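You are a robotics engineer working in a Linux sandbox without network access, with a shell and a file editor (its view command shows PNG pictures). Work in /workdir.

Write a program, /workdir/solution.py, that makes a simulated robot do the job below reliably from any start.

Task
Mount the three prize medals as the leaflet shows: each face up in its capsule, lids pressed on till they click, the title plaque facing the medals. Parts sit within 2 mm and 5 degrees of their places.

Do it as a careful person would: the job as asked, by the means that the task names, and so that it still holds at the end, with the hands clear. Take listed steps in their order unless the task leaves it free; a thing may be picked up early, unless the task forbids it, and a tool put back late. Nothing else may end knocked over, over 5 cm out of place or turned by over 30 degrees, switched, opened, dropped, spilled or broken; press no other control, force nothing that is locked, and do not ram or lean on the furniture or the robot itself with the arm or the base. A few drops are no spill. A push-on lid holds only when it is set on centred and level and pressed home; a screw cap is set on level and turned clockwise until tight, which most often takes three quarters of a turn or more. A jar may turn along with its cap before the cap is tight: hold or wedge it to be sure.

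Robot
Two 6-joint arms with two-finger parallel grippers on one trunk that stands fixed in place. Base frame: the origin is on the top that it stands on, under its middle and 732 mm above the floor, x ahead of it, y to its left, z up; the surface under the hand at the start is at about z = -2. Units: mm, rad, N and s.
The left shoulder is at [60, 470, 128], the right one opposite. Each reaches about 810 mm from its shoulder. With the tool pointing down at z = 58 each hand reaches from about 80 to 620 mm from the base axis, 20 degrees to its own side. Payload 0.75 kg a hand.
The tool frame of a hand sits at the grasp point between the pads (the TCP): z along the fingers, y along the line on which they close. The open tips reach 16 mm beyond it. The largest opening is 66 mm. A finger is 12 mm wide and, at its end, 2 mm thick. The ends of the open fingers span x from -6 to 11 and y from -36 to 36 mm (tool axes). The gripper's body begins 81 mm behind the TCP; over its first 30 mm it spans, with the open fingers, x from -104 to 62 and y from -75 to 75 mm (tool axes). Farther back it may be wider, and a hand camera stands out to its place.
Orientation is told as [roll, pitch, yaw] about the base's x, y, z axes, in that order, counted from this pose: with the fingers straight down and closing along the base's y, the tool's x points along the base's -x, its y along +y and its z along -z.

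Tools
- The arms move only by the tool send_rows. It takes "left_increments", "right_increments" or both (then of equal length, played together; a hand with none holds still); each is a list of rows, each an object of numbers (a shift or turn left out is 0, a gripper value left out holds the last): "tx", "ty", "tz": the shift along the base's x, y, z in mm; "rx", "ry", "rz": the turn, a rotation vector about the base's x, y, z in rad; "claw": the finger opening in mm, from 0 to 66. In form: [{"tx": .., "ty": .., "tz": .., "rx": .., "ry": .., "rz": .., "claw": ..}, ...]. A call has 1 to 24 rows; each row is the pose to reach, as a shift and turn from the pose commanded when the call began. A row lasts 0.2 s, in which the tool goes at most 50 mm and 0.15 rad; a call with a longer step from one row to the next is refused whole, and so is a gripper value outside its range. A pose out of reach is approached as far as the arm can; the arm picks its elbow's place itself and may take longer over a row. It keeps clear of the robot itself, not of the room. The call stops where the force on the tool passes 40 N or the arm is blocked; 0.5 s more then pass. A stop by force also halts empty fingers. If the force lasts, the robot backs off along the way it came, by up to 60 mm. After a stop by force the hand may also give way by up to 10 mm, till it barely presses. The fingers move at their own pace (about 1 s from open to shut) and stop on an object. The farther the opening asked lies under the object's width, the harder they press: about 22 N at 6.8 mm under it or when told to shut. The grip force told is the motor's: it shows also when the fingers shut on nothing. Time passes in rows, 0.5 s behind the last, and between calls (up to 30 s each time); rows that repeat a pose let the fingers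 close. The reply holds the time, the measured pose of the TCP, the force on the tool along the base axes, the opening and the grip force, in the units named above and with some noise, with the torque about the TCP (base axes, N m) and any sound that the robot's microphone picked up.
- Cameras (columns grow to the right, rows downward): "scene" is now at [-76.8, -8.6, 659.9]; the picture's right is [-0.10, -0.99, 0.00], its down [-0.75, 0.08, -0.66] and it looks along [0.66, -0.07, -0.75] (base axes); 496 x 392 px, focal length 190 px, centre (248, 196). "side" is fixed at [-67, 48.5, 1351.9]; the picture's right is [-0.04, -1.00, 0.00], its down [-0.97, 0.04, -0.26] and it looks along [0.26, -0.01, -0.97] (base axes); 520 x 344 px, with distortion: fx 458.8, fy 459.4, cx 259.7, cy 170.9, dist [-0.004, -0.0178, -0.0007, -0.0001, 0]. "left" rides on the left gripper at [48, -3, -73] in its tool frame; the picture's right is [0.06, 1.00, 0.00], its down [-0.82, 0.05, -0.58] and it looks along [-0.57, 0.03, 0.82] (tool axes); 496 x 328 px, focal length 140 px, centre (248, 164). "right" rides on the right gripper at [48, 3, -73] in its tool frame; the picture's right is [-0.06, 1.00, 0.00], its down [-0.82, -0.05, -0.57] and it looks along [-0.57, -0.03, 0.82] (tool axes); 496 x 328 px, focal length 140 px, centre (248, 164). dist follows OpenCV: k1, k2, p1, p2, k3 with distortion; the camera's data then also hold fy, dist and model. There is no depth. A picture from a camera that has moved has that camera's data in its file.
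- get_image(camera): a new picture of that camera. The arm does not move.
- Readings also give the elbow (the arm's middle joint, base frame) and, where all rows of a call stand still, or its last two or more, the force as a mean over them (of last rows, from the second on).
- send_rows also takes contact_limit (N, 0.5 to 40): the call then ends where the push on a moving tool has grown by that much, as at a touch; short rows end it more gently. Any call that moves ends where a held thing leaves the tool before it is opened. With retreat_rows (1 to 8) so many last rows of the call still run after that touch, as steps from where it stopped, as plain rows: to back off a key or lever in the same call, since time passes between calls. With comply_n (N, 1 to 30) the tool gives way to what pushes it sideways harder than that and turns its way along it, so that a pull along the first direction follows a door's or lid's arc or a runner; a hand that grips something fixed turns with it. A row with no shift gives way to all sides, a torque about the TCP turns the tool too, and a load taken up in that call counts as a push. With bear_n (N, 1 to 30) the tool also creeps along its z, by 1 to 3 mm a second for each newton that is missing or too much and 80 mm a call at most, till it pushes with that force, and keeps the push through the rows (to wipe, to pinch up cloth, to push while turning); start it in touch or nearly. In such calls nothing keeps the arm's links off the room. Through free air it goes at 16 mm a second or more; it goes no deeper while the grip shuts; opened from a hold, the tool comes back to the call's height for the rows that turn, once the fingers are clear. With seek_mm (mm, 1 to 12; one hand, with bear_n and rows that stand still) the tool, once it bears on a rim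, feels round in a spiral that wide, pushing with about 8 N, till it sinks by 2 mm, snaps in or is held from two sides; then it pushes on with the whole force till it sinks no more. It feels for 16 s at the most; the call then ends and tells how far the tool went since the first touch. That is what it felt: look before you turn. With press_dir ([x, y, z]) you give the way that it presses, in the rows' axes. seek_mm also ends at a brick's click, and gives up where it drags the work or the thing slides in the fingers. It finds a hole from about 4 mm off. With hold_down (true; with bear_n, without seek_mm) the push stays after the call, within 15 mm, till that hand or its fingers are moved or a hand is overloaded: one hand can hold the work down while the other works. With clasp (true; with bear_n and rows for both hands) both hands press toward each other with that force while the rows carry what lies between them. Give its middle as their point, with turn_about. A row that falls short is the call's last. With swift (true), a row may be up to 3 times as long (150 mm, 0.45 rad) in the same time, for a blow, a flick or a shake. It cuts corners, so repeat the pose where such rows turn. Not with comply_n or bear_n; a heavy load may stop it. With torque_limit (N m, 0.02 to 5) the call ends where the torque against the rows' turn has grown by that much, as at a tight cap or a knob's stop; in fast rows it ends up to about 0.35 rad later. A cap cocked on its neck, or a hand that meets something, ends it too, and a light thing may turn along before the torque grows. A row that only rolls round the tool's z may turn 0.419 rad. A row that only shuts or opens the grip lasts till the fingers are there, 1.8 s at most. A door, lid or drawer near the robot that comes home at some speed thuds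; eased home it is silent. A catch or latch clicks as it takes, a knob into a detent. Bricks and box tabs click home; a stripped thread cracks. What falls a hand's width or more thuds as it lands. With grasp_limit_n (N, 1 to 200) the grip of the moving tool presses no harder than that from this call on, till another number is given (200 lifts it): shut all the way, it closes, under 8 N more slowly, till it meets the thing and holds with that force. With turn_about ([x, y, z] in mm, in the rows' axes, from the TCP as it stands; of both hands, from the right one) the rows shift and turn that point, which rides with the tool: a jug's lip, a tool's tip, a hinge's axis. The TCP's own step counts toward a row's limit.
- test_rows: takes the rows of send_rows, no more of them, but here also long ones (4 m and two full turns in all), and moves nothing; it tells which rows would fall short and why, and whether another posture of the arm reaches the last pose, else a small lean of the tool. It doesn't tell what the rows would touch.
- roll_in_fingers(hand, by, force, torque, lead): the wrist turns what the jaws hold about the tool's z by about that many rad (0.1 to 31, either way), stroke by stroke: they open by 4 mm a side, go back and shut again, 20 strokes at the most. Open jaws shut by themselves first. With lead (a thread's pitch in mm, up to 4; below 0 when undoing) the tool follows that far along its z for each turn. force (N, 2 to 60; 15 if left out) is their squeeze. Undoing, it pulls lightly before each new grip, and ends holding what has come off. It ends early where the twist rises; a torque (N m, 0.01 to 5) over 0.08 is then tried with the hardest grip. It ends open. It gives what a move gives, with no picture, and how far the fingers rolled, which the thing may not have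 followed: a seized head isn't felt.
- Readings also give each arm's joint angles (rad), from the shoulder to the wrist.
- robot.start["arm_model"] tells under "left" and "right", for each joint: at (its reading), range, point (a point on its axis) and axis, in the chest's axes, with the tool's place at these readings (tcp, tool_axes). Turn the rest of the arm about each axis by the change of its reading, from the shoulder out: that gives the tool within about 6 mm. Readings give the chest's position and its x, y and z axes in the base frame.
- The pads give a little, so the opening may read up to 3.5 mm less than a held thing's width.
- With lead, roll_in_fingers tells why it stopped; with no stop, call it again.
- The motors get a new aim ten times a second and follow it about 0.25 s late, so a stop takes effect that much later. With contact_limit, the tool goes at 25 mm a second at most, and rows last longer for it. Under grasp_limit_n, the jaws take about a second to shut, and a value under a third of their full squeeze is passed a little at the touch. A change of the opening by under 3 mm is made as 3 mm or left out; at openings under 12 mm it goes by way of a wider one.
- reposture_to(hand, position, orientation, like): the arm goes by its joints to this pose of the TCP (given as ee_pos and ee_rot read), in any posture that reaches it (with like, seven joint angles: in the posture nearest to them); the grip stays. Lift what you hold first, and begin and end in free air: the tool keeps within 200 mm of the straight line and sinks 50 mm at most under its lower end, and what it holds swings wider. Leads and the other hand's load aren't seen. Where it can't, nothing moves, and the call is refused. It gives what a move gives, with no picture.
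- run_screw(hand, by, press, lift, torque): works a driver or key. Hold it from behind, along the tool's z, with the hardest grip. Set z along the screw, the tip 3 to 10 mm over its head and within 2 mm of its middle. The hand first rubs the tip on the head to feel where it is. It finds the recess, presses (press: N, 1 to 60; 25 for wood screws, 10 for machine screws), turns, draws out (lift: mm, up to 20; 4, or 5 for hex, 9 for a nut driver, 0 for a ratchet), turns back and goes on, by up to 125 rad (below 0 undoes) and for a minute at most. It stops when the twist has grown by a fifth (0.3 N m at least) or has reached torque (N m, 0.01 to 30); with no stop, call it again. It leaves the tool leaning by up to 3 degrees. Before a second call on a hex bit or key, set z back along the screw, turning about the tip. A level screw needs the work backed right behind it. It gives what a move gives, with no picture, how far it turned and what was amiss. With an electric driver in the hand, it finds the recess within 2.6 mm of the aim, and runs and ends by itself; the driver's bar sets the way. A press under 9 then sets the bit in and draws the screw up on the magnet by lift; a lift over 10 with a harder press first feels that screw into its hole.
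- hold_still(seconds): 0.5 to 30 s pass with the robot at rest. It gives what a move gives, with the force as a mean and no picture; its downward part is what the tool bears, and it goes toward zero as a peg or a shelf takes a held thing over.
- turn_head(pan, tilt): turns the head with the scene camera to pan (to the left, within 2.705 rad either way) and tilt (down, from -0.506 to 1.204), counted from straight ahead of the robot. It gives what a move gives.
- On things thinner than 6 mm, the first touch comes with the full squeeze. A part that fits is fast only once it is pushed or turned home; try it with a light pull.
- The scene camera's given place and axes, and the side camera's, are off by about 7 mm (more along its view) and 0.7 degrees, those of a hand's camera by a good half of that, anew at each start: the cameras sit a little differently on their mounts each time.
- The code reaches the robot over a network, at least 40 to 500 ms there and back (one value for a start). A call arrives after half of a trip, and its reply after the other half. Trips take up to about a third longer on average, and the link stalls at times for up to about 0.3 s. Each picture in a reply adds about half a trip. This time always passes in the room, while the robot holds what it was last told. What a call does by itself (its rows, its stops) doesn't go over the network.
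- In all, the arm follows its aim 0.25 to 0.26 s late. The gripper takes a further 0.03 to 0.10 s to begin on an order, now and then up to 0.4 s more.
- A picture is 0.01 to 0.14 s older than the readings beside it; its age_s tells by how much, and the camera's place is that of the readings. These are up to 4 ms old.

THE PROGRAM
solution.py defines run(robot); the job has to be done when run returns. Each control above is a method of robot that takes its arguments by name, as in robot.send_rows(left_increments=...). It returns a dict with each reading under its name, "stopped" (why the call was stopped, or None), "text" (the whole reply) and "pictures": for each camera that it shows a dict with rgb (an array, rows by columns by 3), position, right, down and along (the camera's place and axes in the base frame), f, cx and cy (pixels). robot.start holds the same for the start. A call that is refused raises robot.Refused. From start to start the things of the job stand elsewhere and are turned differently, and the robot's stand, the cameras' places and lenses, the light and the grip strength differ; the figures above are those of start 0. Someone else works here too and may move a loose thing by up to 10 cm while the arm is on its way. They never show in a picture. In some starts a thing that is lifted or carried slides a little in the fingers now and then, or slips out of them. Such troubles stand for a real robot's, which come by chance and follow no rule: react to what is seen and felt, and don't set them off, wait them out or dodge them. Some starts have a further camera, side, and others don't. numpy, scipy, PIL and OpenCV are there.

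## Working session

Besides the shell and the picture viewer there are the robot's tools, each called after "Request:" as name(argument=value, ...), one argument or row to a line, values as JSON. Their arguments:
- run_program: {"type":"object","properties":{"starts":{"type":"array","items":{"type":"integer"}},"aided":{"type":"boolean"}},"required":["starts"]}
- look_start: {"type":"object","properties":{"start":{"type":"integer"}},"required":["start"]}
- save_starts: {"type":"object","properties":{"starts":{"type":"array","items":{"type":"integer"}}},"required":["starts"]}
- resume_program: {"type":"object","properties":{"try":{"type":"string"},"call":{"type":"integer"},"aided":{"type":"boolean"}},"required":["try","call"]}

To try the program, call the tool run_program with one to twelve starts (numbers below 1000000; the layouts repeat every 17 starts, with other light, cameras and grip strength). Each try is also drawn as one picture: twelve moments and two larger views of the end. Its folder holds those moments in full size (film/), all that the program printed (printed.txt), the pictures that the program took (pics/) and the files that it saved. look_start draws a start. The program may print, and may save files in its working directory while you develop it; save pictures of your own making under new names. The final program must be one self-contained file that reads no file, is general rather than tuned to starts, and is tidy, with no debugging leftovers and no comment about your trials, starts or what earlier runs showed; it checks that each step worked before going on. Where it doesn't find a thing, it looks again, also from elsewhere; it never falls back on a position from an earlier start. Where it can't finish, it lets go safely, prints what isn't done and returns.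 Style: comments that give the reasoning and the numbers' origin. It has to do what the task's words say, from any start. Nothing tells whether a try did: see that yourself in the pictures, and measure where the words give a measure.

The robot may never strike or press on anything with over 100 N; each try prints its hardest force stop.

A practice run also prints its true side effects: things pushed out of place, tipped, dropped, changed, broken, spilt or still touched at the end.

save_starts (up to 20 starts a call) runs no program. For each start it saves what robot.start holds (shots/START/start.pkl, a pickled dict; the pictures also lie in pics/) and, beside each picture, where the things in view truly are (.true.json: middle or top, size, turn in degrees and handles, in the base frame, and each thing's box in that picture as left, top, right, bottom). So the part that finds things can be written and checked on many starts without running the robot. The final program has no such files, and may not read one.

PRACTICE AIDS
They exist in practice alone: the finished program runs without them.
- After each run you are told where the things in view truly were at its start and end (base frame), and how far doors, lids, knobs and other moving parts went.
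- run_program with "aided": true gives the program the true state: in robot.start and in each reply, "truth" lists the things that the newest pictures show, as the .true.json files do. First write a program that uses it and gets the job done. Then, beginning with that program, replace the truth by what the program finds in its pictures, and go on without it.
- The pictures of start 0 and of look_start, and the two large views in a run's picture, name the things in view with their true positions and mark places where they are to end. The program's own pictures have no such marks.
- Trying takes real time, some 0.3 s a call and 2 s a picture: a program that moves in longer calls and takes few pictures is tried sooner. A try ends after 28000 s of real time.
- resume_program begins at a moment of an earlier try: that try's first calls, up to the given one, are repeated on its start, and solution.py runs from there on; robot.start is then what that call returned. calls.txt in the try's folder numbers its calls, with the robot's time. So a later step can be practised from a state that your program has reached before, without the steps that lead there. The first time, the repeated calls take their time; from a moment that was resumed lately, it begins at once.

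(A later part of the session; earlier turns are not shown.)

View /workdir/v/side0.png

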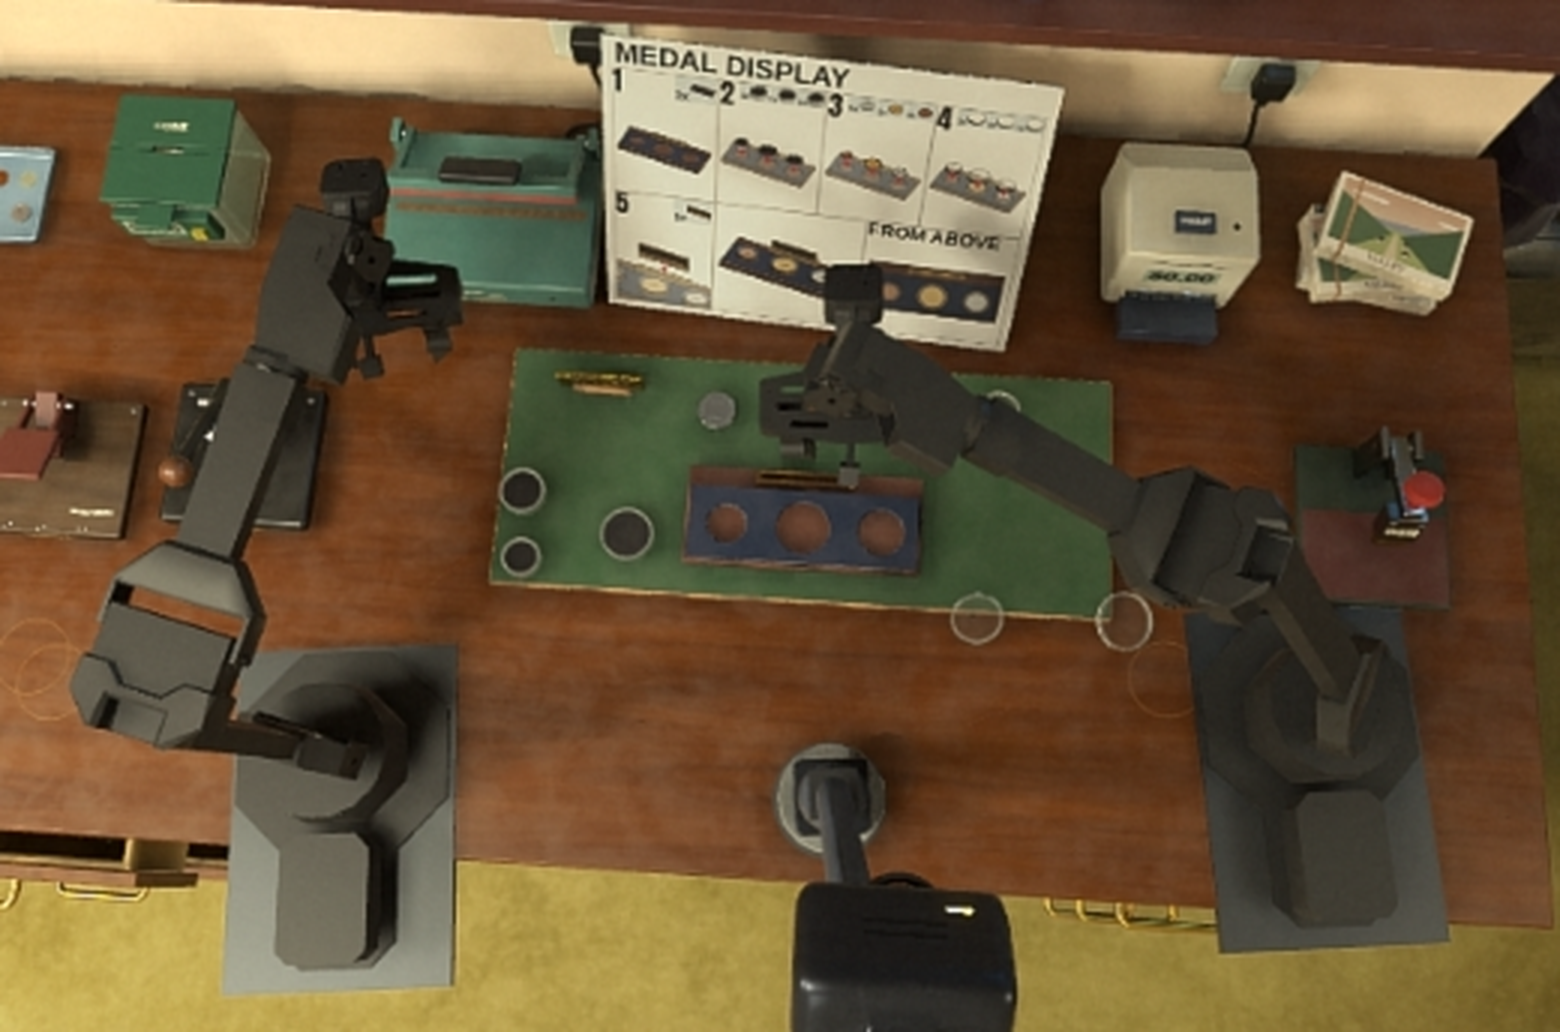

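View /workdir/v/sides.png

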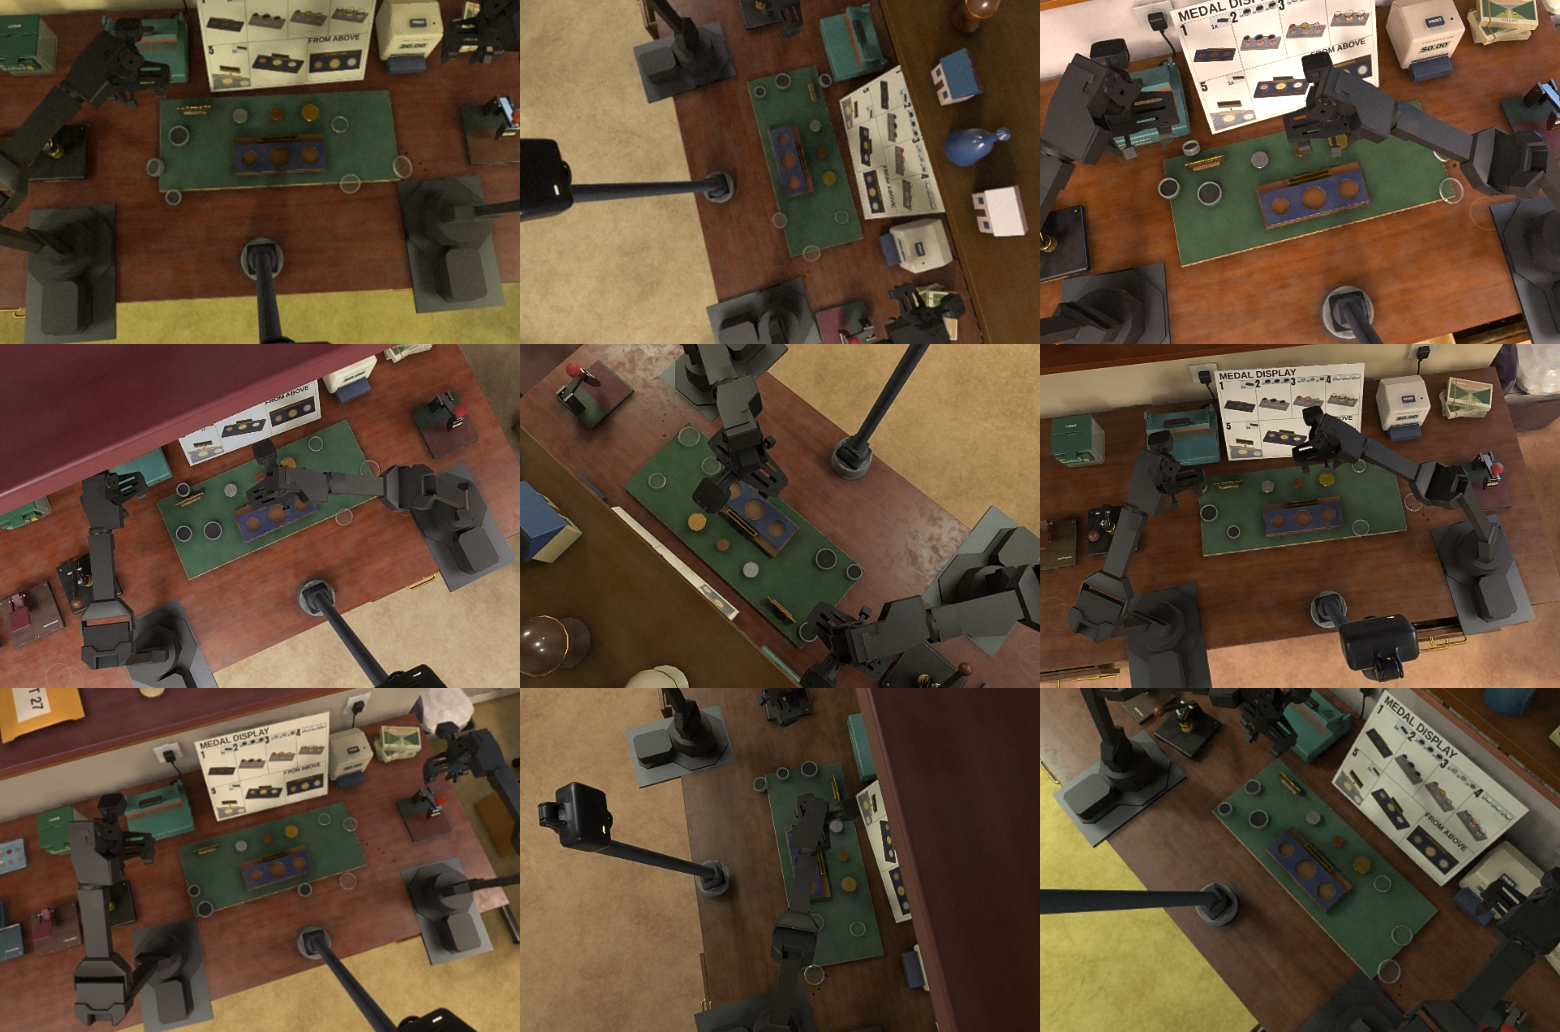

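Request:
look_start(
  start=7,
)

```text
clock: 0.0
left_ee_pos: [281.0, 413.3, 358.4]
left_ee_rot: [0.002, 0.016, -0.002]
left_force: [0.1, 0.0, -0.4]
left_torque: [-0.01, 0.01, 0.02]
left_gripper_width: 65.9
left_finger_force: 0.1
left_joint angles: [0.25, -0.328, 0.0, 1.463, 0.003, 2.025, 0.248]
left_elbow: [21.0, 479.9, 430.8]
right_ee_pos: [394.1, -470.0, 201.7]
right_ee_rot: [0.0, 0.019, 0.003]
right_force: [0.7, 0.6, -0.7]
right_torque: [0.0, 0.04, 0.01]
right_gripper_width: 65.9
right_finger_force: 0.0
right_joint angles: [0.0, -0.066, 0.0, 1.737, 0.0, 1.491, -0.005]
right_elbow: [100.1, -469.9, 430.9]
chest position: [-0.0, 0.1, 128.1]
chest axes: [[1.0, 0.0, 0.0], [0.0, 1.0, 0.0], [0.0, 0.0, 1.0]]
head pan, tilt: [0.187, 1.201]
pictures: runs/002_start7/pics/000_scene.png, runs/002_start7/pics/000_right.png, runs/002_start7/pics/000_left.png, runs/002_start7/pics/000_side.png
```

```bash
cd /workdir; python3 - <<'E'
from PIL import Image
W=Image.new('RGB',(496*3,392*3))
for i in range(9):
    W.paste(Image.open(f'shots/{i+1}/pics/000_scene.png'),(i%3*496,i//3*392))
W.save('v/scenes.png')
import pickle
for s in range(17):
    d=pickle.load(open(f'shots/{s}/start.pkl','rb'))
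    print(s,d['left_ee_pos'],d['left_ee_rot'],d['right_ee_pos'],d['right_ee_rot'],d['head pan, tilt'],d['left_gripper_width'],d['right_gripper_width'],{k:(v['f'],v['rgb'].shape[:2],v.get('dist') is not None) for k,v in d['pictures'].items()}, d['pictures']['scene']['position'])
E
```

```text
0 [377.1, 361.6, 257.6] [0.007, 0.019, -0.002] [284.9, -24.1, 224.7] [-0.021, 0.012, 0.01] [-0.103, 0.848] 65.9 65.9 {'scene': (190.5, (392, 496), False), 'right': (140.5, (328, 496), False), 'left': (140.5, (328, 496), False), 'side': (458.8, (344, 520), True)} [-76.8  -8.6 659.9]
1 [350.5, 227.5, 219.8] [0.014, 0.016, -0.002] [394.0, -471.5, 212.3] [0.0, 0.023, 0.002] [-0.037, 1.108] 66.0 66.0 {'scene': (200.6, (392, 496), False), 'right': (140.5, (328, 496), False), 'left': (140.5, (328, 496), False), 'side': (409.3, (344, 520), True)} [-93.9  -2.3 640.2]
2 [337.2, 348.3, 253.5] [0.007, 0.019, -0.002] [394.3, -469.8, 201.8] [0.0, 0.021, 0.0] [0.042, 1.018] 66.1 66.1 {'scene': (241.2, (392, 496), False), 'right': (140.5, (328, 496), False), 'left': (140.5, (328, 496), False), 'side': (320.9, (344, 520), True)} [-87.2   3.  646.6]
3 [294.0, 298.8, 318.3] [0.012, 0.016, 0.0] [287.2, -6.6, 219.2] [-0.021, 0.013, 0.009] [-0.073, 1.045] 66.1 66.1 {'scene': (246.6, (392, 496), False), 'right': (140.5, (328, 496), False), 'left': (140.5, (328, 496), False), 'side': (458.8, (344, 520), True)} [-89.4  -5.1 644.6]
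4 [433.6, 339.0, 226.9] [0.009, 0.021, -0.002] [286.7, -9.6, 224.5] [-0.023, 0.014, 0.009] [-0.005, 1.117] 66.1 66.1 {'scene': (197.3, (392, 496), False), 'right': (140.5, (328, 496), False), 'left': (140.5, (328, 496), False), 'side': (458.8, (344, 520), True)} [-9.450e+01 -4.000e-01  6.398e+02]
5 [382.0, 237.8, 225.7] [0.016, 0.017, -0.004] [275.8, -81.6, 277.4] [-0.019, 0.012, 0.008] [-0.15, 0.946] 66.0 66.0 {'scene': (246.1, (392, 496), False), 'right': (140.5, (328, 496), False), 'left': (140.5, (328, 496), False), 'side': (390.3, (344, 520), True)} [-83.2 -11.7 651.9]
6 [293.1, 299.3, 341.8] [0.011, 0.016, -0.002] [347.0, -53.5, 221.1] [-0.021, 0.016, 0.008] [-0.056, 1.148] 66.0 66.0 {'scene': (191.1, (392, 496), False), 'right': (140.5, (328, 496), False), 'left': (140.5, (328, 496), False), 'side': (458.8, (344, 520), True)} [-97.   -3.4 637.8]
7 [281.0, 413.3, 358.4] [0.002, 0.016, -0.002] [394.1, -470.0, 201.7] [0.0, 0.019, 0.003] [0.187, 1.201] 65.9 65.9 {'scene': (214.7, (392, 496), False), 'right': (140.5, (328, 496), False), 'left': (140.5, (328, 496), False), 'side': (312.8, (344, 520), True)} [-102.1   11.   634.6]
8 [298.6, 294.3, 326.4] [0.012, 0.015, 0.0] [287.4, -8.9, 224.9] [-0.023, 0.013, 0.009] [-0.087, 1.141] 66.0 66.0 {'scene': (185.1, (392, 496), False), 'right': (140.5, (328, 496), False), 'left': (140.5, (328, 496), False), 'side': (455.2, (344, 520), True)} [-96.6  -5.6 638.2]
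9 [321.0, 146.8, 220.0] [0.018, 0.014, -0.005] [394.7, -470.1, 214.7] [-0.002, 0.021, 0.007] [-0.328, 0.983] 65.9 65.9 {'scene': (257.5, (392, 496), False), 'right': (140.5, (328, 496), False), 'left': (140.5, (328, 496), False), 'side': (393.4, (344, 520), True)} [-88.8 -24.2 649.2]
10 [334.5, 461.1, 298.2] [0.0, 0.019, 0.0] [394.5, -469.4, 202.0] [-0.002, 0.019, 0.0] [0.061, 1.175] 65.9 65.9 {'scene': (209.5, (392, 496), False), 'right': (140.5, (328, 496), False), 'left': (140.5, (328, 496), False), 'side': (381.6, (344, 520), True)} [-99.1   3.7 636.1]
11 [359.7, 350.9, 304.5] [0.007, 0.019, -0.002] [284.1, 2.5, 224.7] [-0.021, 0.012, 0.016] [-0.028, 0.967] 66.1 66.1 {'scene': (203.0, (392, 496), False), 'right': (140.5, (328, 496), False), 'left': (140.5, (328, 496), False), 'side': (458.8, (344, 520), True)} [-82.8  -2.2 649.1]
12 [338.8, 245.4, 259.8] [0.012, 0.016, -0.002] [286.8, -10.9, 226.1] [-0.021, 0.012, 0.01] [-0.049, 0.977] 66.0 66.0 {'scene': (218.4, (392, 496), False), 'right': (140.5, (328, 496), False), 'left': (140.5, (328, 496), False), 'side': (453.2, (344, 520), True)} [-84.4  -3.7 649.6]
13 [291.0, 301.8, 336.6] [0.013, 0.016, -0.002] [300.2, -469.6, 323.8] [0.0, 0.018, -0.002] [-0.108, 0.913] 65.9 65.9 {'scene': (187.0, (392, 496), False), 'right': (140.5, (328, 496), False), 'left': (140.5, (328, 496), False), 'side': (370.6, (344, 520), True)} [-80.7  -8.6 654.5]
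14 [314.3, 277.9, 314.5] [0.012, 0.014, 0.0] [285.6, -22.5, 225.3] [-0.021, 0.012, 0.009] [-0.255, 1.089] 66.0 66.0 {'scene': (186.8, (392, 496), False), 'right': (140.5, (328, 496), False), 'left': (140.5, (328, 496), False), 'side': (458.8, (344, 520), True)} [-94.5 -17.  641.6]
15 [299.4, 188.3, 281.0] [0.014, 0.014, -0.005] [339.0, -91.4, 227.1] [-0.017, 0.014, 0.007] [-0.03, 1.201] 66.0 66.0 {'scene': (191.4, (392, 496), False), 'right': (140.5, (328, 496), False), 'left': (140.5, (328, 496), False), 'side': (458.8, (344, 520), True)} [-101.2   -1.8  634.5]
16 [261.5, 379.3, 315.9] [0.009, 0.016, -0.002] [394.7, -470.1, 202.3] [-0.002, 0.017, 0.005] [0.087, 0.991] 65.9 65.9 {'scene': (257.4, (392, 496), False), 'right': (140.5, (328, 496), False), 'left': (140.5, (328, 496), False), 'side': (458.8, (344, 520), True)} [-85.6   6.4 648.6]
```

View /workdir/v/scenes.png

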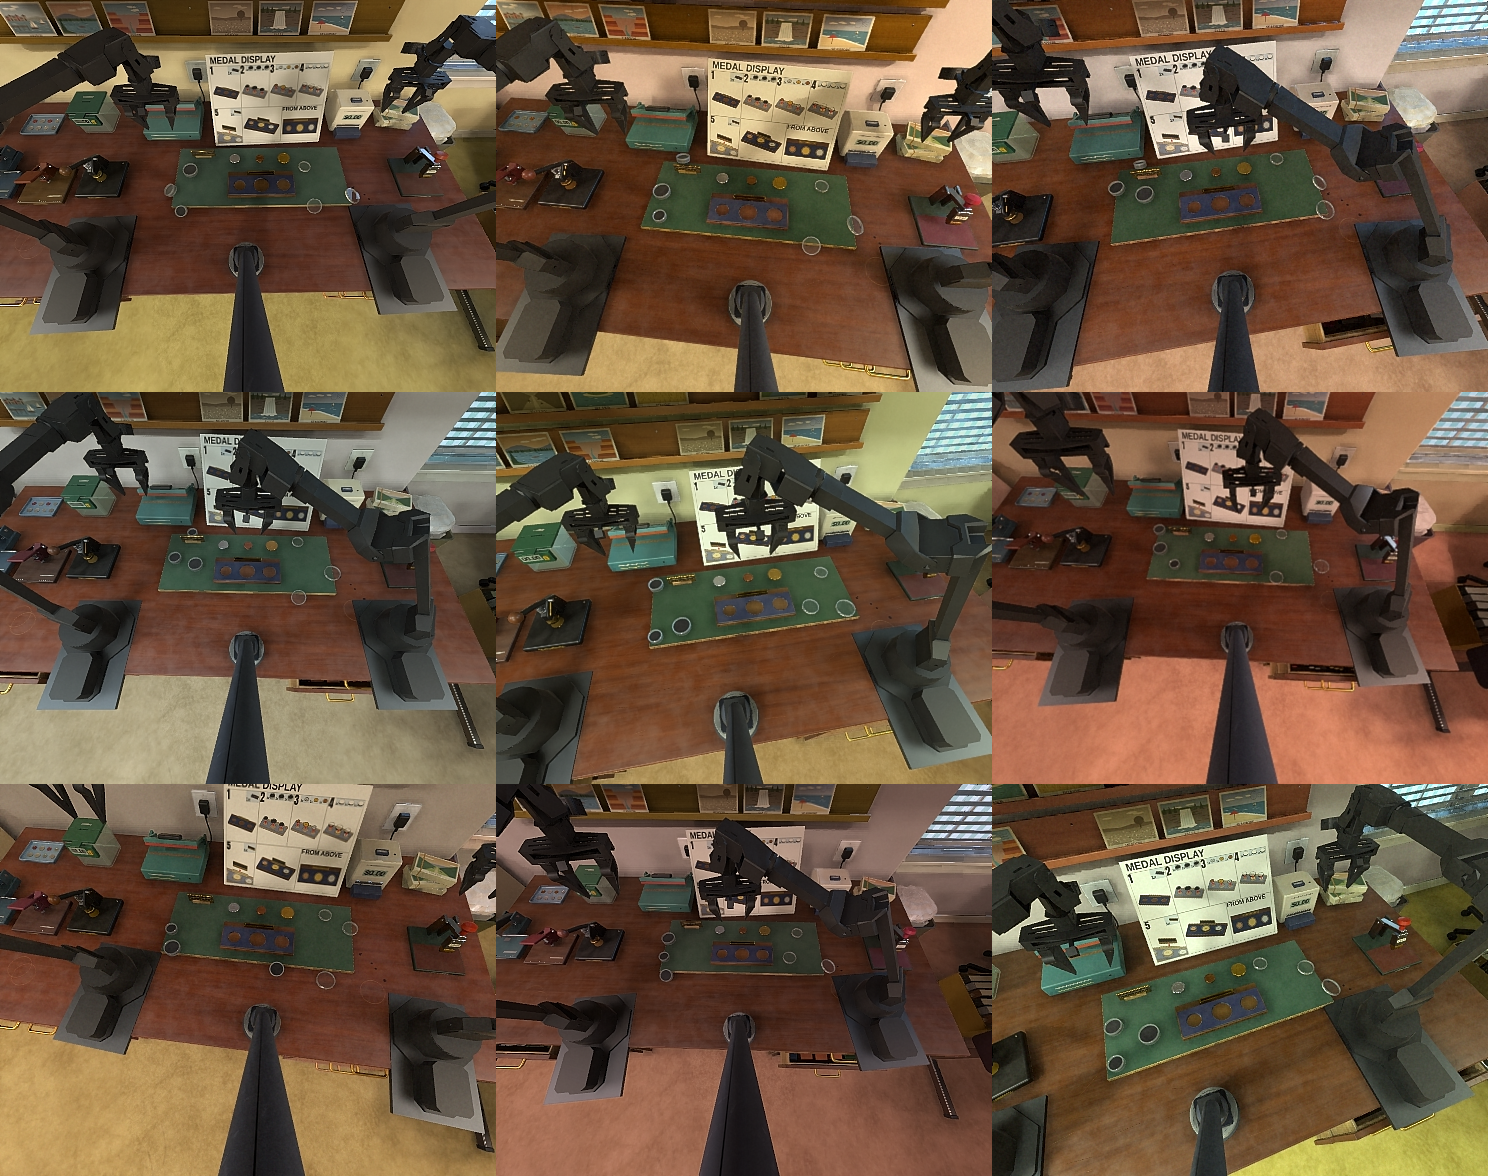

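```bash
cd /workdir; cat > solution.py <<'E'
import numpy as np, pickle, time
from scipy.spatial.transform import Rotation as Rot
R0=np.diag([-1.,1,-1])
LOG=[]
def run(robot):
    st=[robot.start]
    def rec(r,tag):
        LOG.append((tag,r)); st[0]=r; return r
    def pose(h):
        r=st[0]; return np.array(r[h+'_ee_pos']),Rot.from_euler('xyz',r[h+'_ee_rot'])
    cmd={h:pose(h) for h in('left','right')}
    def go(h,p,rpy,claw=None,**k):
        p=np.array(p,float); R=Rot.from_euler('xyz',rpy)
        p0,Ra=cmd[h]; d=p-p0; w=(R*Ra.inv()).as_rotvec()
        n=int(max(np.linalg.norm(d)/40,np.linalg.norm(w)/0.12,1))+1
        rows=[dict(zip(('tx','ty','tz','rx','ry','rz'),map(float,np.r_[d,w]*(i+1)/n))) for i in range(n)]
        if claw is not None:
            for r in rows: r['claw']=claw
        t=time.time()
        r=rec(robot.send_rows(**{h+'_increments':rows},**k),'go')
        cmd[h]=(p,R)
        print(h,p,rpy,'->',r[h+'_ee_pos'],r[h+'_ee_rot'],r[h+'_force'],r['stopped'],list(r.get('pictures',{})),round(time.time()-t,1),r['clock'])
        return r
    def pic(c):
        t=time.time()
        r=robot.get_image(camera=c); LOG.append(('pic',r)); print('pic',time.time()-t); return r
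    T={t['name']:t for t in robot.start['truth']}
    print(robot.start.keys())
    r=go('right',[330,-300,200],[0,0,0]); print(r['text']); print(r.keys())
    r=pic('right'); print(r['text']); print(r.keys())
    go('left',[330,300,200],[0,0,0])
    pic('scene')
    go('right',[330,-15,200],[0,0,0]); pic('right')
    go('right',[400,-15,170],[0,-0.5,0]); pic('right')
    go('right',[440,-100,150],[0,-0.5,0]); pic('right')
    go('right',[440,60,150],[0,-0.5,0]); pic('right')
    go('right',[274,13,120],[0,0,0]); pic('right')
    go('right',[274,13,70],[0,0,0]); pic('right')
    go('right',[274,-60,60],[0,0,0]); pic('right')
    go('right',[290,13,70],[0,0,0]); pic('right')
    go('right',[374,-87,70],[0,0,0]); pic('right')
    go('right',[374,-87,45],[0,0,0]); pic('right')
    go('right',[383,2,45],[0,0,0]); pic('right')
    go('right',[383,2,100],[0,0,0])
    go('right',[169,-154,70],[0,0,0]); pic('right')
    go('right',[161,-301,70],[0,0,0]); pic('right')
    go('right',[300,-301,150],[0,0,0],claw=30); pic('right')
    go('right',[300,-301,150],[0,0,0],claw=0); pic('right')
    go('left',[267,190,60],[0,0,0]); pic('left')
    go('left',[400,214,80],[0,0,0]); pic('left')
    go('left',[380,214,55],[0,0,0]); pic('left')
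    go('left',[393,97,55],[0,0,0]); pic('left')
    pickle.dump(LOG,open('log.pkl','wb'))
E
```

```text
(no output)
```

Request:
run_program(
  starts=[0],
  aided=true,
)

```text
start 0: the program ran to its end; ended at 38 s after 43 calls; force stops 0; side effects: none; picture: runs/003_start0/film.png
truly, at the start (base frame, mm): small capsule cup middle [248.0, 296.0, 20.0], turned -15.0 degrees; bronze prize medal middle [383.0, 2.0, 23.0], turned -96.0 degrees; large capsule cup middle [267.0, 190.0, 20.0], turned -96.0 degrees; gold prize medal middle [374.0, -87.0, 23.0], turned -96.0 degrees; medium capsule cup middle [316.0, 295.0, 20.0], turned -161.0 degrees; silver prize medal middle [393.0, 97.0, 23.0], turned -96.0 degrees; title plaque middle [428.0, 214.0, 28.0], turned -96.0 degrees; large capsule lid middle [161.0, -301.0, 10.0], turned -45.0 degrees; medium capsule lid middle [169.0, -154.0, 13.0], turned -169.0 degrees; medal stand middle [274.0, 13.0, 25.0], turned -96.0 degrees; medal board middle [319.0, 9.0, 10.0], turned -96.0 degrees; library seal press lever middle [342.0, 585.0, 130.0], turned to -0.0 degrees (shut 0.0, open 26.0); library seal press seal die middle [369.0, 582.0, 56.0], slid to -0.0 (shut 0.0, open 16.0); sleeve heat sealer bar middle [627.0, 324.0, 94.0], turned to -0.0 degrees (shut 0.0, open 24.0); medal leaflet middle [584.0, -15.0, 130.0], turned -100.0 degrees; library seal press middle [369.0, 582.0, 48.0], turned -96.0 degrees
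truly, at the end (base frame, mm): small capsule cup middle [248.0, 296.0, 20.0], turned -15.0 degrees; bronze prize medal middle [383.0, 2.0, 23.0], turned -96.0 degrees; large capsule cup middle [267.0, 190.0, 20.0], turned -96.0 degrees; gold prize medal middle [374.0, -87.0, 23.0], turned -96.0 degrees; medium capsule cup middle [316.0, 295.0, 20.0], turned -161.0 degrees; silver prize medal middle [393.0, 97.0, 23.0], turned -96.0 degrees; title plaque middle [428.0, 214.0, 28.0], turned -96.0 degrees; small capsule lid middle [381.0, -193.0, 16.0], turned 84.0 degrees; large capsule lid middle [161.0, -301.0, 10.0], turned -45.0 degrees; medium capsule lid middle [169.0, -154.0, 13.0], turned -169.0 degrees; medal board middle [319.0, 9.0, 10.0], turned -96.0 degrees; medal stand middle [274.0, 13.0, 25.0], turned -96.0 degrees; medal leaflet middle [584.0, -15.0, 130.0], turned -100.0 degrees; postage printer print key middle [531.0, -380.0, 128.0], slid to -0.0 (shut 0.0, open 3.0); numbering press knob middle [244.0, -562.0, 73.0], turned to -0.0 degrees (shut 0.0, open 18.0); numbering press middle [248.0, -562.0, 41.0], turned -96.0 degrees
truly, parts that move: library seal press lever turns from 0 (shut) to 26 (open) degrees: -0 at the start, -0 to -0 on the way, -0 at the end; library seal press seal die slides from 0 (shut) to 16 (open) mm: -0 at the start, -0 to -0 on the way, -0 at the end; sleeve heat sealer bar turns from 0 (shut) to 24 (open) degrees: -0 at the start, -0 to -0 on the way, -0 at the end; postage printer print key slides from 0 (shut) to 3 (open) mm: -0 at the start, -0 to -0 on the way, -0 at the end; numbering press knob turns from 0 (shut) to 18 (open) degrees: -0 at the start, -0 to -0 on the way, -0 at the end; desk right top drawer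 slides from 0 (shut) to 360 (open) mm: 0 at the start, 0 to 0 on the way, 0 at the end
 0.4891505241394043
right [ 440. -100.  150.] [0, -0.5, 0] -> [438.7, -101.5, 143.5] [-0.011, -0.487, 0.01] [6.3, 7.6, 0.2] None [] 1.0 9.8
pic 0.46345090866088867
right [440.  60. 150.] [0, -0.5, 0] -> [437.2, 28.7, 147.8] [-0.002, -0.492, 0.007] [-1.6, -4.3, -0.8] None [] 1.3 11.8
pic 0.39101600646972656
right [274.  13. 120.] [0, 0, 0] -> [273.4, -18.9, 115.1] [-0.012, 0.002, 0.004] [4.4, 10.3, 0.2] None [] 1.4 13.9
pic 0.4604976177215576
right [274.  13.  70.] [0, 0, 0] -> [272.2, -19.0, 78.4] [0.012, -0.007, 0.004] [-0.5, 1.2, 3.0] None [] 0.8 15.3
pic 0.4988234043121338
right [274. -60.  60.] [0, 0, 0] -> [269.1, -93.1, 58.7] [-0.005, 0.003, 0.002] [3.2, 7.5, -1.4] None [] 0.9 16.6
pic 0.38845348358154297
right [290.  13.  70.] [0, 0, 0] -> [284.8, -23.8, 71.8] [0.002, 0.0, 0.004] [-3.9, -8.4, -0.7] None [] 0.8 17.9
pic 0.37939929962158203
right [374. -87.  70.] [0, 0, 0] -> [368.3, -120.0, 65.3] [-0.005, 0.011, -0.002] [5.6, 7.5, -1.3] None [] 1.1 19.6
pic 0.4044477939605713
right [374. -87.  45.] [0, 0, 0] -> [369.0, -118.6, 53.1] [0.014, -0.006, 0.002] [0.5, 1.3, 3.4] None [] 0.8 20.9
pic 0.445645809173584
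right [383.   2.  45.] [0, 0, 0] -> [377.5, -36.5, 45.6] [0.004, 0.005, 0.004] [-6.7, -9.6, -0.5] None [] 1.0 22.5
pic 0.4560539722442627
right [383.   2. 100.] [0, 0, 0] -> [379.6, -34.5, 89.2] [-0.01, 0.016, 0.002] [-1.7, -4.0, -2.3] None [] 0.9 23.8
right [ 169. -154.   70.] [0, 0, 0] -> [167.5, -185.4, 74.5] [0.003, -0.002, 0.002] [3.0, 5.5, -0.1] None [] 1.5 25.9
pic 0.44457364082336426
right [ 161. -301.   70.] [0, 0, 0] -> [159.9, -331.2, 77.9] [0.016, -0.009, 0.003] [1.0, 3.6, 0.9] None [] 1.1 27.6
pic 0.44373226165771484
right [ 300. -301.  150.] [0, 0, 0] -> [293.8, -333.0, 153.9] [0.014, 0.007, 0.005] [-4.8, -1.1, -2.8] None [] 1.2 29.5
pic 0.3746621608734131
right [ 300. -301.  150.] [0, 0, 0] -> [295.0, -332.8, 154.8] [0.012, 0.005, 0.003] [-2.9, -2.3, -1.7] None [] 1.0 31.2
pic 0.4546964168548584
left [267. 190.  60.] [0, 0, 0] -> [265.3, 191.0, 65.0] [0.002, -0.01, -0.003] [0.7, -0.6, 1.7] None [] 1.3 33.1
pic 0.3955674171447754
left [400. 214.  80.] [0, 0, 0] -> [394.2, 216.9, 77.9] [0.01, -0.002, 0.002] [-5.5, 3.6, -0.6] None [] 1.2 34.8
pic 0.38190650939941406
left [380. 214.  55.] [0, 0, 0] -> [380.0, 216.5, 54.0] [0.01, -0.001, -0.004] [3.4, -2.1, 0.7] None [] 0.7 36.1
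pic 0.387192964553833
left [393.  97.  55.] [0, 0, 0] -> [389.4, 100.0, 52.1] [0.012, -0.002, -0.007] [-4.8, 6.5, 0.3] None [] 1.0 37.6
pic 0.3648555278778076
```

```bash
cd /workdir; ls runs/003_start0 runs/003_start0/pics; head -c 7000 runs/003_start0/printed.txt; cat runs/003_start0/calls.txt | head -20
```

```text
runs/003_start0:
calls.txt
film
film.png
log.pkl
pics
printed.txt
solution.py

runs/003_start0/pics:
000_left.json
000_left.png
000_right.json
000_right.png
000_scene.json
000_scene.png
000_side.json
000_side.png
002_right.json
002_right.png
004_scene.json
004_scene.png
006_right.json
006_right.png
008_right.json
008_right.png
011_right.json
011_right.png
013_right.json
013_right.png
015_right.json
015_right.png
018_right.json
018_right.png
020_right.json
020_right.png
022_right.json
022_right.png
024_right.json
024_right.png
027_right.json
027_right.png
029_right.json
029_right.png
032_right.json
032_right.png
035_right.json
035_right.png
037_right.json
037_right.png
040_right.json
040_right.png
042_left.json
042_left.png
044_left.json
044_left.png
046_left.json
046_left.png
049_left.json
049_left.png
dict_keys(['stopped', 'text', 'clock', 'left_ee_pos', 'left_ee_rot', 'left_force', 'left_torque', 'left_gripper_width', 'left_finger_force', 'left_joint angles', 'left_elbow', 'right_ee_pos', 'right_ee_rot', 'right_force', 'right_torque', 'right_gripper_width', 'right_finger_force', 'right_joint angles', 'right_elbow', 'chest position', 'chest axes', 'head pan, tilt', 'truth', 'pictures', 'arm_model'])
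right [ 330. -300.  200.] [0, 0, 0] -> [329.9, -301.0, 204.3] [0.007, 0.01, 0.0] [5.2, 3.7, 2.0] None [] 1.7 2.3
clock: 2.3
left_ee_pos: [377.1, 362.0, 257.6]
left_ee_rot: [0.01, 0.019, -0.002]
left_force: [0.5, 0.4, -0.2]
left_torque: [-0.08, -0.1, -0.05]
left_gripper_width: 65.9
left_finger_force: 0.0
left_joint angles: [0.33, -0.063, 0.0, 1.548, -0.003, 1.679, 0.326]
left_elbow: [98.0, 457.0, 431.1]
right_ee_pos: [329.9, -301.0, 204.3]
right_ee_rot: [0.007, 0.01, 0.0]
right_force: [5.2, 3.7, 2.0]
right_torque: [-0.08, 0.0, -0.05]
right_gripper_width: 65.9
right_finger_force: 0.1
right_joint angles: [0.552, -0.127, 0.0, 1.794, 0.012, 1.48, 0.552]
right_elbow: [77.9, -458.8, 433.0]
right joints allow a turn about the tool's z of: [2.443, -3.491]
chest position: [0.1, 0.1, 128.1]
chest axes: [[1.0, 0.0, 0.0], [0.0, 1.0, 0.0], [0.0, 0.0, 1.0]]
head pan, tilt: [-0.103, 0.848]
dict_keys(['stopped', 'text', 'clock', 'left_ee_pos', 'left_ee_rot', 'left_force', 'left_torque', 'left_gripper_width', 'left_finger_force', 'left_joint angles', 'left_elbow', 'right_ee_pos', 'right_ee_rot', 'right_force', 'right_torque', 'right_gripper_width', 'right_finger_force', 'right_joint angles', 'right_elbow', "right joints allow a turn about the tool's z of", 'chest position', 'chest axes', 'head pan, tilt', 'truth', 'pictures'])
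pic 0.46571826934814453
taken
dict_keys(['stopped', 'text', 'taken', 'truth', 'pictures'])
left [330. 300. 200.] [0, 0, 0] -> [331.7, 301.1, 199.6] [0.008, 0.007, -0.005] [5.6, -2.1, 1.5] None [] 1.1 3.9
pic 0.46813058853149414
right [330. -15. 200.] [0, 0, 0] -> [329.6, -16.5, 202.4] [0.0, 0.007, 0.004] [-5.8, -12.1, -4.7] None [] 1.7 6.3
pic 0.4125685691833496
right [400. -15. 170.] [0, -0.5, 0] -> [400.3, -17.1, 159.5] [-0.019, -0.48, 0.014] [6.6, 12.7, 1.6] None [] 1.3 8.3
pic 0.4891505241394043
right [ 440. -100.  150.] [0, -0.5, 0] -> [438.7, -101.5, 143.5] [-0.011, -0.487, 0.01] [6.3, 7.6, 0.2] None [] 1.0 9.8
pic 0.46345090866088867
right [440.  60. 150.] [0, -0.5, 0] -> [437.2, 28.7, 147.8] [-0.002, -0.492, 0.007] [-1.6, -4.3, -0.8] None [] 1.3 11.8
pic 0.39101600646972656
right [274.  13. 120.] [0, 0, 0] -> [273.4, -18.9, 115.1] [-0.012, 0.002, 0.004] [4.4, 10.3, 0.2] None [] 1.4 13.9
pic 0.4604976177215576
right [274.  13.  70.] [0, 0, 0] -> [272.2, -19.0, 78.4] [0.012, -0.007, 0.004] [-0.5, 1.2, 3.0] None [] 0.8 15.3
pic 0.4988234043121338
right [274. -60.  60.] [0, 0, 0] -> [269.1, -93.1, 58.7] [-0.005, 0.003, 0.002] [3.2, 7.5, -1.4] None [] 0.9 16.6
pic 0.38845348358154297
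right [290.  13.  70.] [0, 0, 0] -> [284.8, -23.8, 71.8] [0.002, 0.0, 0.004] [-3.9, -8.4, -0.7] None [] 0.8 17.9
pic 0.37939929962158203
right [374. -87.  70.] [0, 0, 0] -> [368.3, -120.0, 65.3] [-0.005, 0.011, -0.002] [5.6, 7.5, -1.3] None [] 1.1 19.6
pic 0.4044477939605713
right [374. -87.  45.] [0, 0, 0] -> [369.0, -118.6, 53.1] [0.014, -0.006, 0.002] [0.5, 1.3, 3.4] None [] 0.8 20.9
pic 0.445645809173584
right [383.   2.  45.] [0, 0, 0] -> [377.5, -36.5, 45.6] [0.004, 0.005, 0.004] [-6.7, -9.6, -0.5] None [] 1.0 22.5
pic 0.4560539722442627
right [383.   2. 100.] [0, 0, 0] -> [379.6, -34.5, 89.2] [-0.01, 0.016, 0.002] [-1.7, -4.0, -2.3] None [] 0.9 23.8
right [ 169. -154.   70.] [0, 0, 0] -> [167.5, -185.4, 74.5] [0.003, -0.002, 0.002] [3.0, 5.5, -0.1] None [] 1.5 25.9
pic 0.44457364082336426
right [ 161. -301.   70.] [0, 0, 0] -> [159.9, -331.2, 77.9] [0.016, -0.009, 0.003] [1.0, 3.6, 0.9] None [] 1.1 27.6
pic 0.44373226165771484
right [ 300. -301.  150.] [0, 0, 0] -> [293.8, -333.0, 153.9] [0.014, 0.007, 0.005] [-4.8, -1.1, -2.8] None [] 1.2 29.5
pic 0.3746621608734131
right [ 300. -301.  150.] [0, 0, 0] -> [295.0, -332.8, 154.8] [0.012, 0.005, 0.003] [-2.9, -2.3, -1.7] None [] 1.0 31.2
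pic 0.4546964168548584
left [267. 190.  60.] [0, 0, 0] -> [265.3, 191.0, 65.0] [0.002, -0.01, -0.003] [0.7, -0.6, 1.7] None [] 1.3 33.1
pic 0.3955674171447754
left [400. 214.  80.] [0, 0, 0] -> [394.2, 216.9, 77.9] [0.01, -0.002, 0.002] [-5.5, 3.6, -0.6] None [] 1.2 34.8
pic 0.38190650939941406
left [380. 214.  55.] [0, 0, 0] -> [380.0, 216.5, 54.0] [0.01, -0.001, -0.004] [3.4, -2.1, 0.7] None [] 0.7 36.1
pic 0.387192964553833
left [393.  97.  55.] [0, 0, 0] -> [389.4, 100.0, 52.1] [0.012, -0.002, -0.007] [-4.8, 6.5, 0.3] None [] 1.0 37.6
pic 0.3648555278778076
1 2.3 s send_rows
2 2.5 s get_image
3 3.9 s send_rows
4 4.0 s get_image
5 6.3 s send_rows
6 6.5 s get_image
7 8.3 s send_rows
8 8.5 s get_image
9 9.8 s send_rows
10 10.0 s get_image
11 11.8 s send_rows
12 12.0 s get_image
13 13.9 s send_rows
14 14.2 s get_image
15 15.3 s send_rows
16 15.5 s get_image
17 16.6 s send_rows
18 16.8 s get_image
19 17.9 s send_rows
20 18.1 s get_image
```

View /workdir/runs/003_start0/film.png

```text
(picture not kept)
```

```bash
cd /workdir; cat > mont.py <<'E'
import sys
from PIL import Image, ImageDraw
def mont(files,out,cols=2,scale=1.6,crop=None,rot=False):
    ims=[Image.open(f).convert('RGB') if isinstance(f,str) else Image.fromarray(f) for f in files]
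    if crop: ims=[i.crop(crop) for i in ims]
    if rot: ims=[i.rotate(180) for i in ims]
    ims=[i.resize((int(i.width*scale),int(i.height*scale)),Image.BICUBIC) for i in ims]
    w=max(i.width for i in ims);h=max(i.height for i in ims)
    W=Image.new('RGB',(w*cols,h*((len(ims)+cols-1)//cols)))
    for k,i in enumerate(ims):
        W.paste(i,(k%cols*w,k//cols*h))
        ImageDraw.Draw(W).text((k%cols*w+3,k//cols*h+3),files[k].split('/')[-1] if isinstance(files[k],str) else str(k),fill=(255,255,0))
    W.save(out)
if __name__=='__main__':
    mont(sys.argv[4:],sys.argv[1],int(sys.argv[2]),float(sys.argv[3]))
E
python3 - <<'E'
import pickle
from mont import mont
L=pickle.load(open('runs/003_start0/log.pkl','rb'))
print(L[10][1]['text'])
p='runs/003_start0/pics/'
mont([p+f'{n:03d}_right.png' for n in (6,8,11,13)],'v/a.png',2,1.9,rot=True)
mont([p+f'{n:03d}_right.png' for n in (15,18,20,22,24,27)],'v/b.png',2,1.7)
mont([p+f'{n:03d}_right.png' for n in (29,32,35,37,40)]+[p+'042_left.png'],'v/c.png',2,1.7)
mont([p+f'{n:03d}_left.png' for n in (44,46,49)],'v/d.png',2,1.9)
E
```

```text
clock: 11.8
left_ee_pos: [331.6, 301.4, 199.2]
left_ee_rot: [0.011, 0.005, -0.004]
left_force: [4.7, -1.5, 2.1]
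left_torque: [0.01, 0.1, -0.09]
left_gripper_width: 65.9
left_finger_force: 0.1
left_joint angles: [0.559, -0.119, 0.0, 1.803, -0.005, 1.468, 0.555]
left_elbow: [80.0, 458.1, 433.0]
right_ee_pos: [437.2, 28.7, 147.8]
right_ee_rot: [-0.002, -0.492, 0.007]
right_force: [-1.6, -4.3, -0.8]
right_torque: [0.09, 0.03, 0.03]
right_gripper_width: 65.9
right_finger_force: 0.1
right_joint angles: [1.054, 1.019, 0.0, 0.248, -0.422, 1.611, 0.974]
right_elbow: [202.1, -221.1, 233.8]
right hand out of reach, approached as far as the arm can: row 5 (row 5: the arm is stretched; short by 31.0 mm and 0.0 rad)
right joints allow a turn about the tool's z of: [2.094, -4.014]
chest position: [0.1, 0.1, 128.1]
chest axes: [[1.0, 0.0, 0.0], [0.0, 1.0, 0.0], [0.0, 0.0, 1.0]]
head pan, tilt: [-0.103, 0.848]
```

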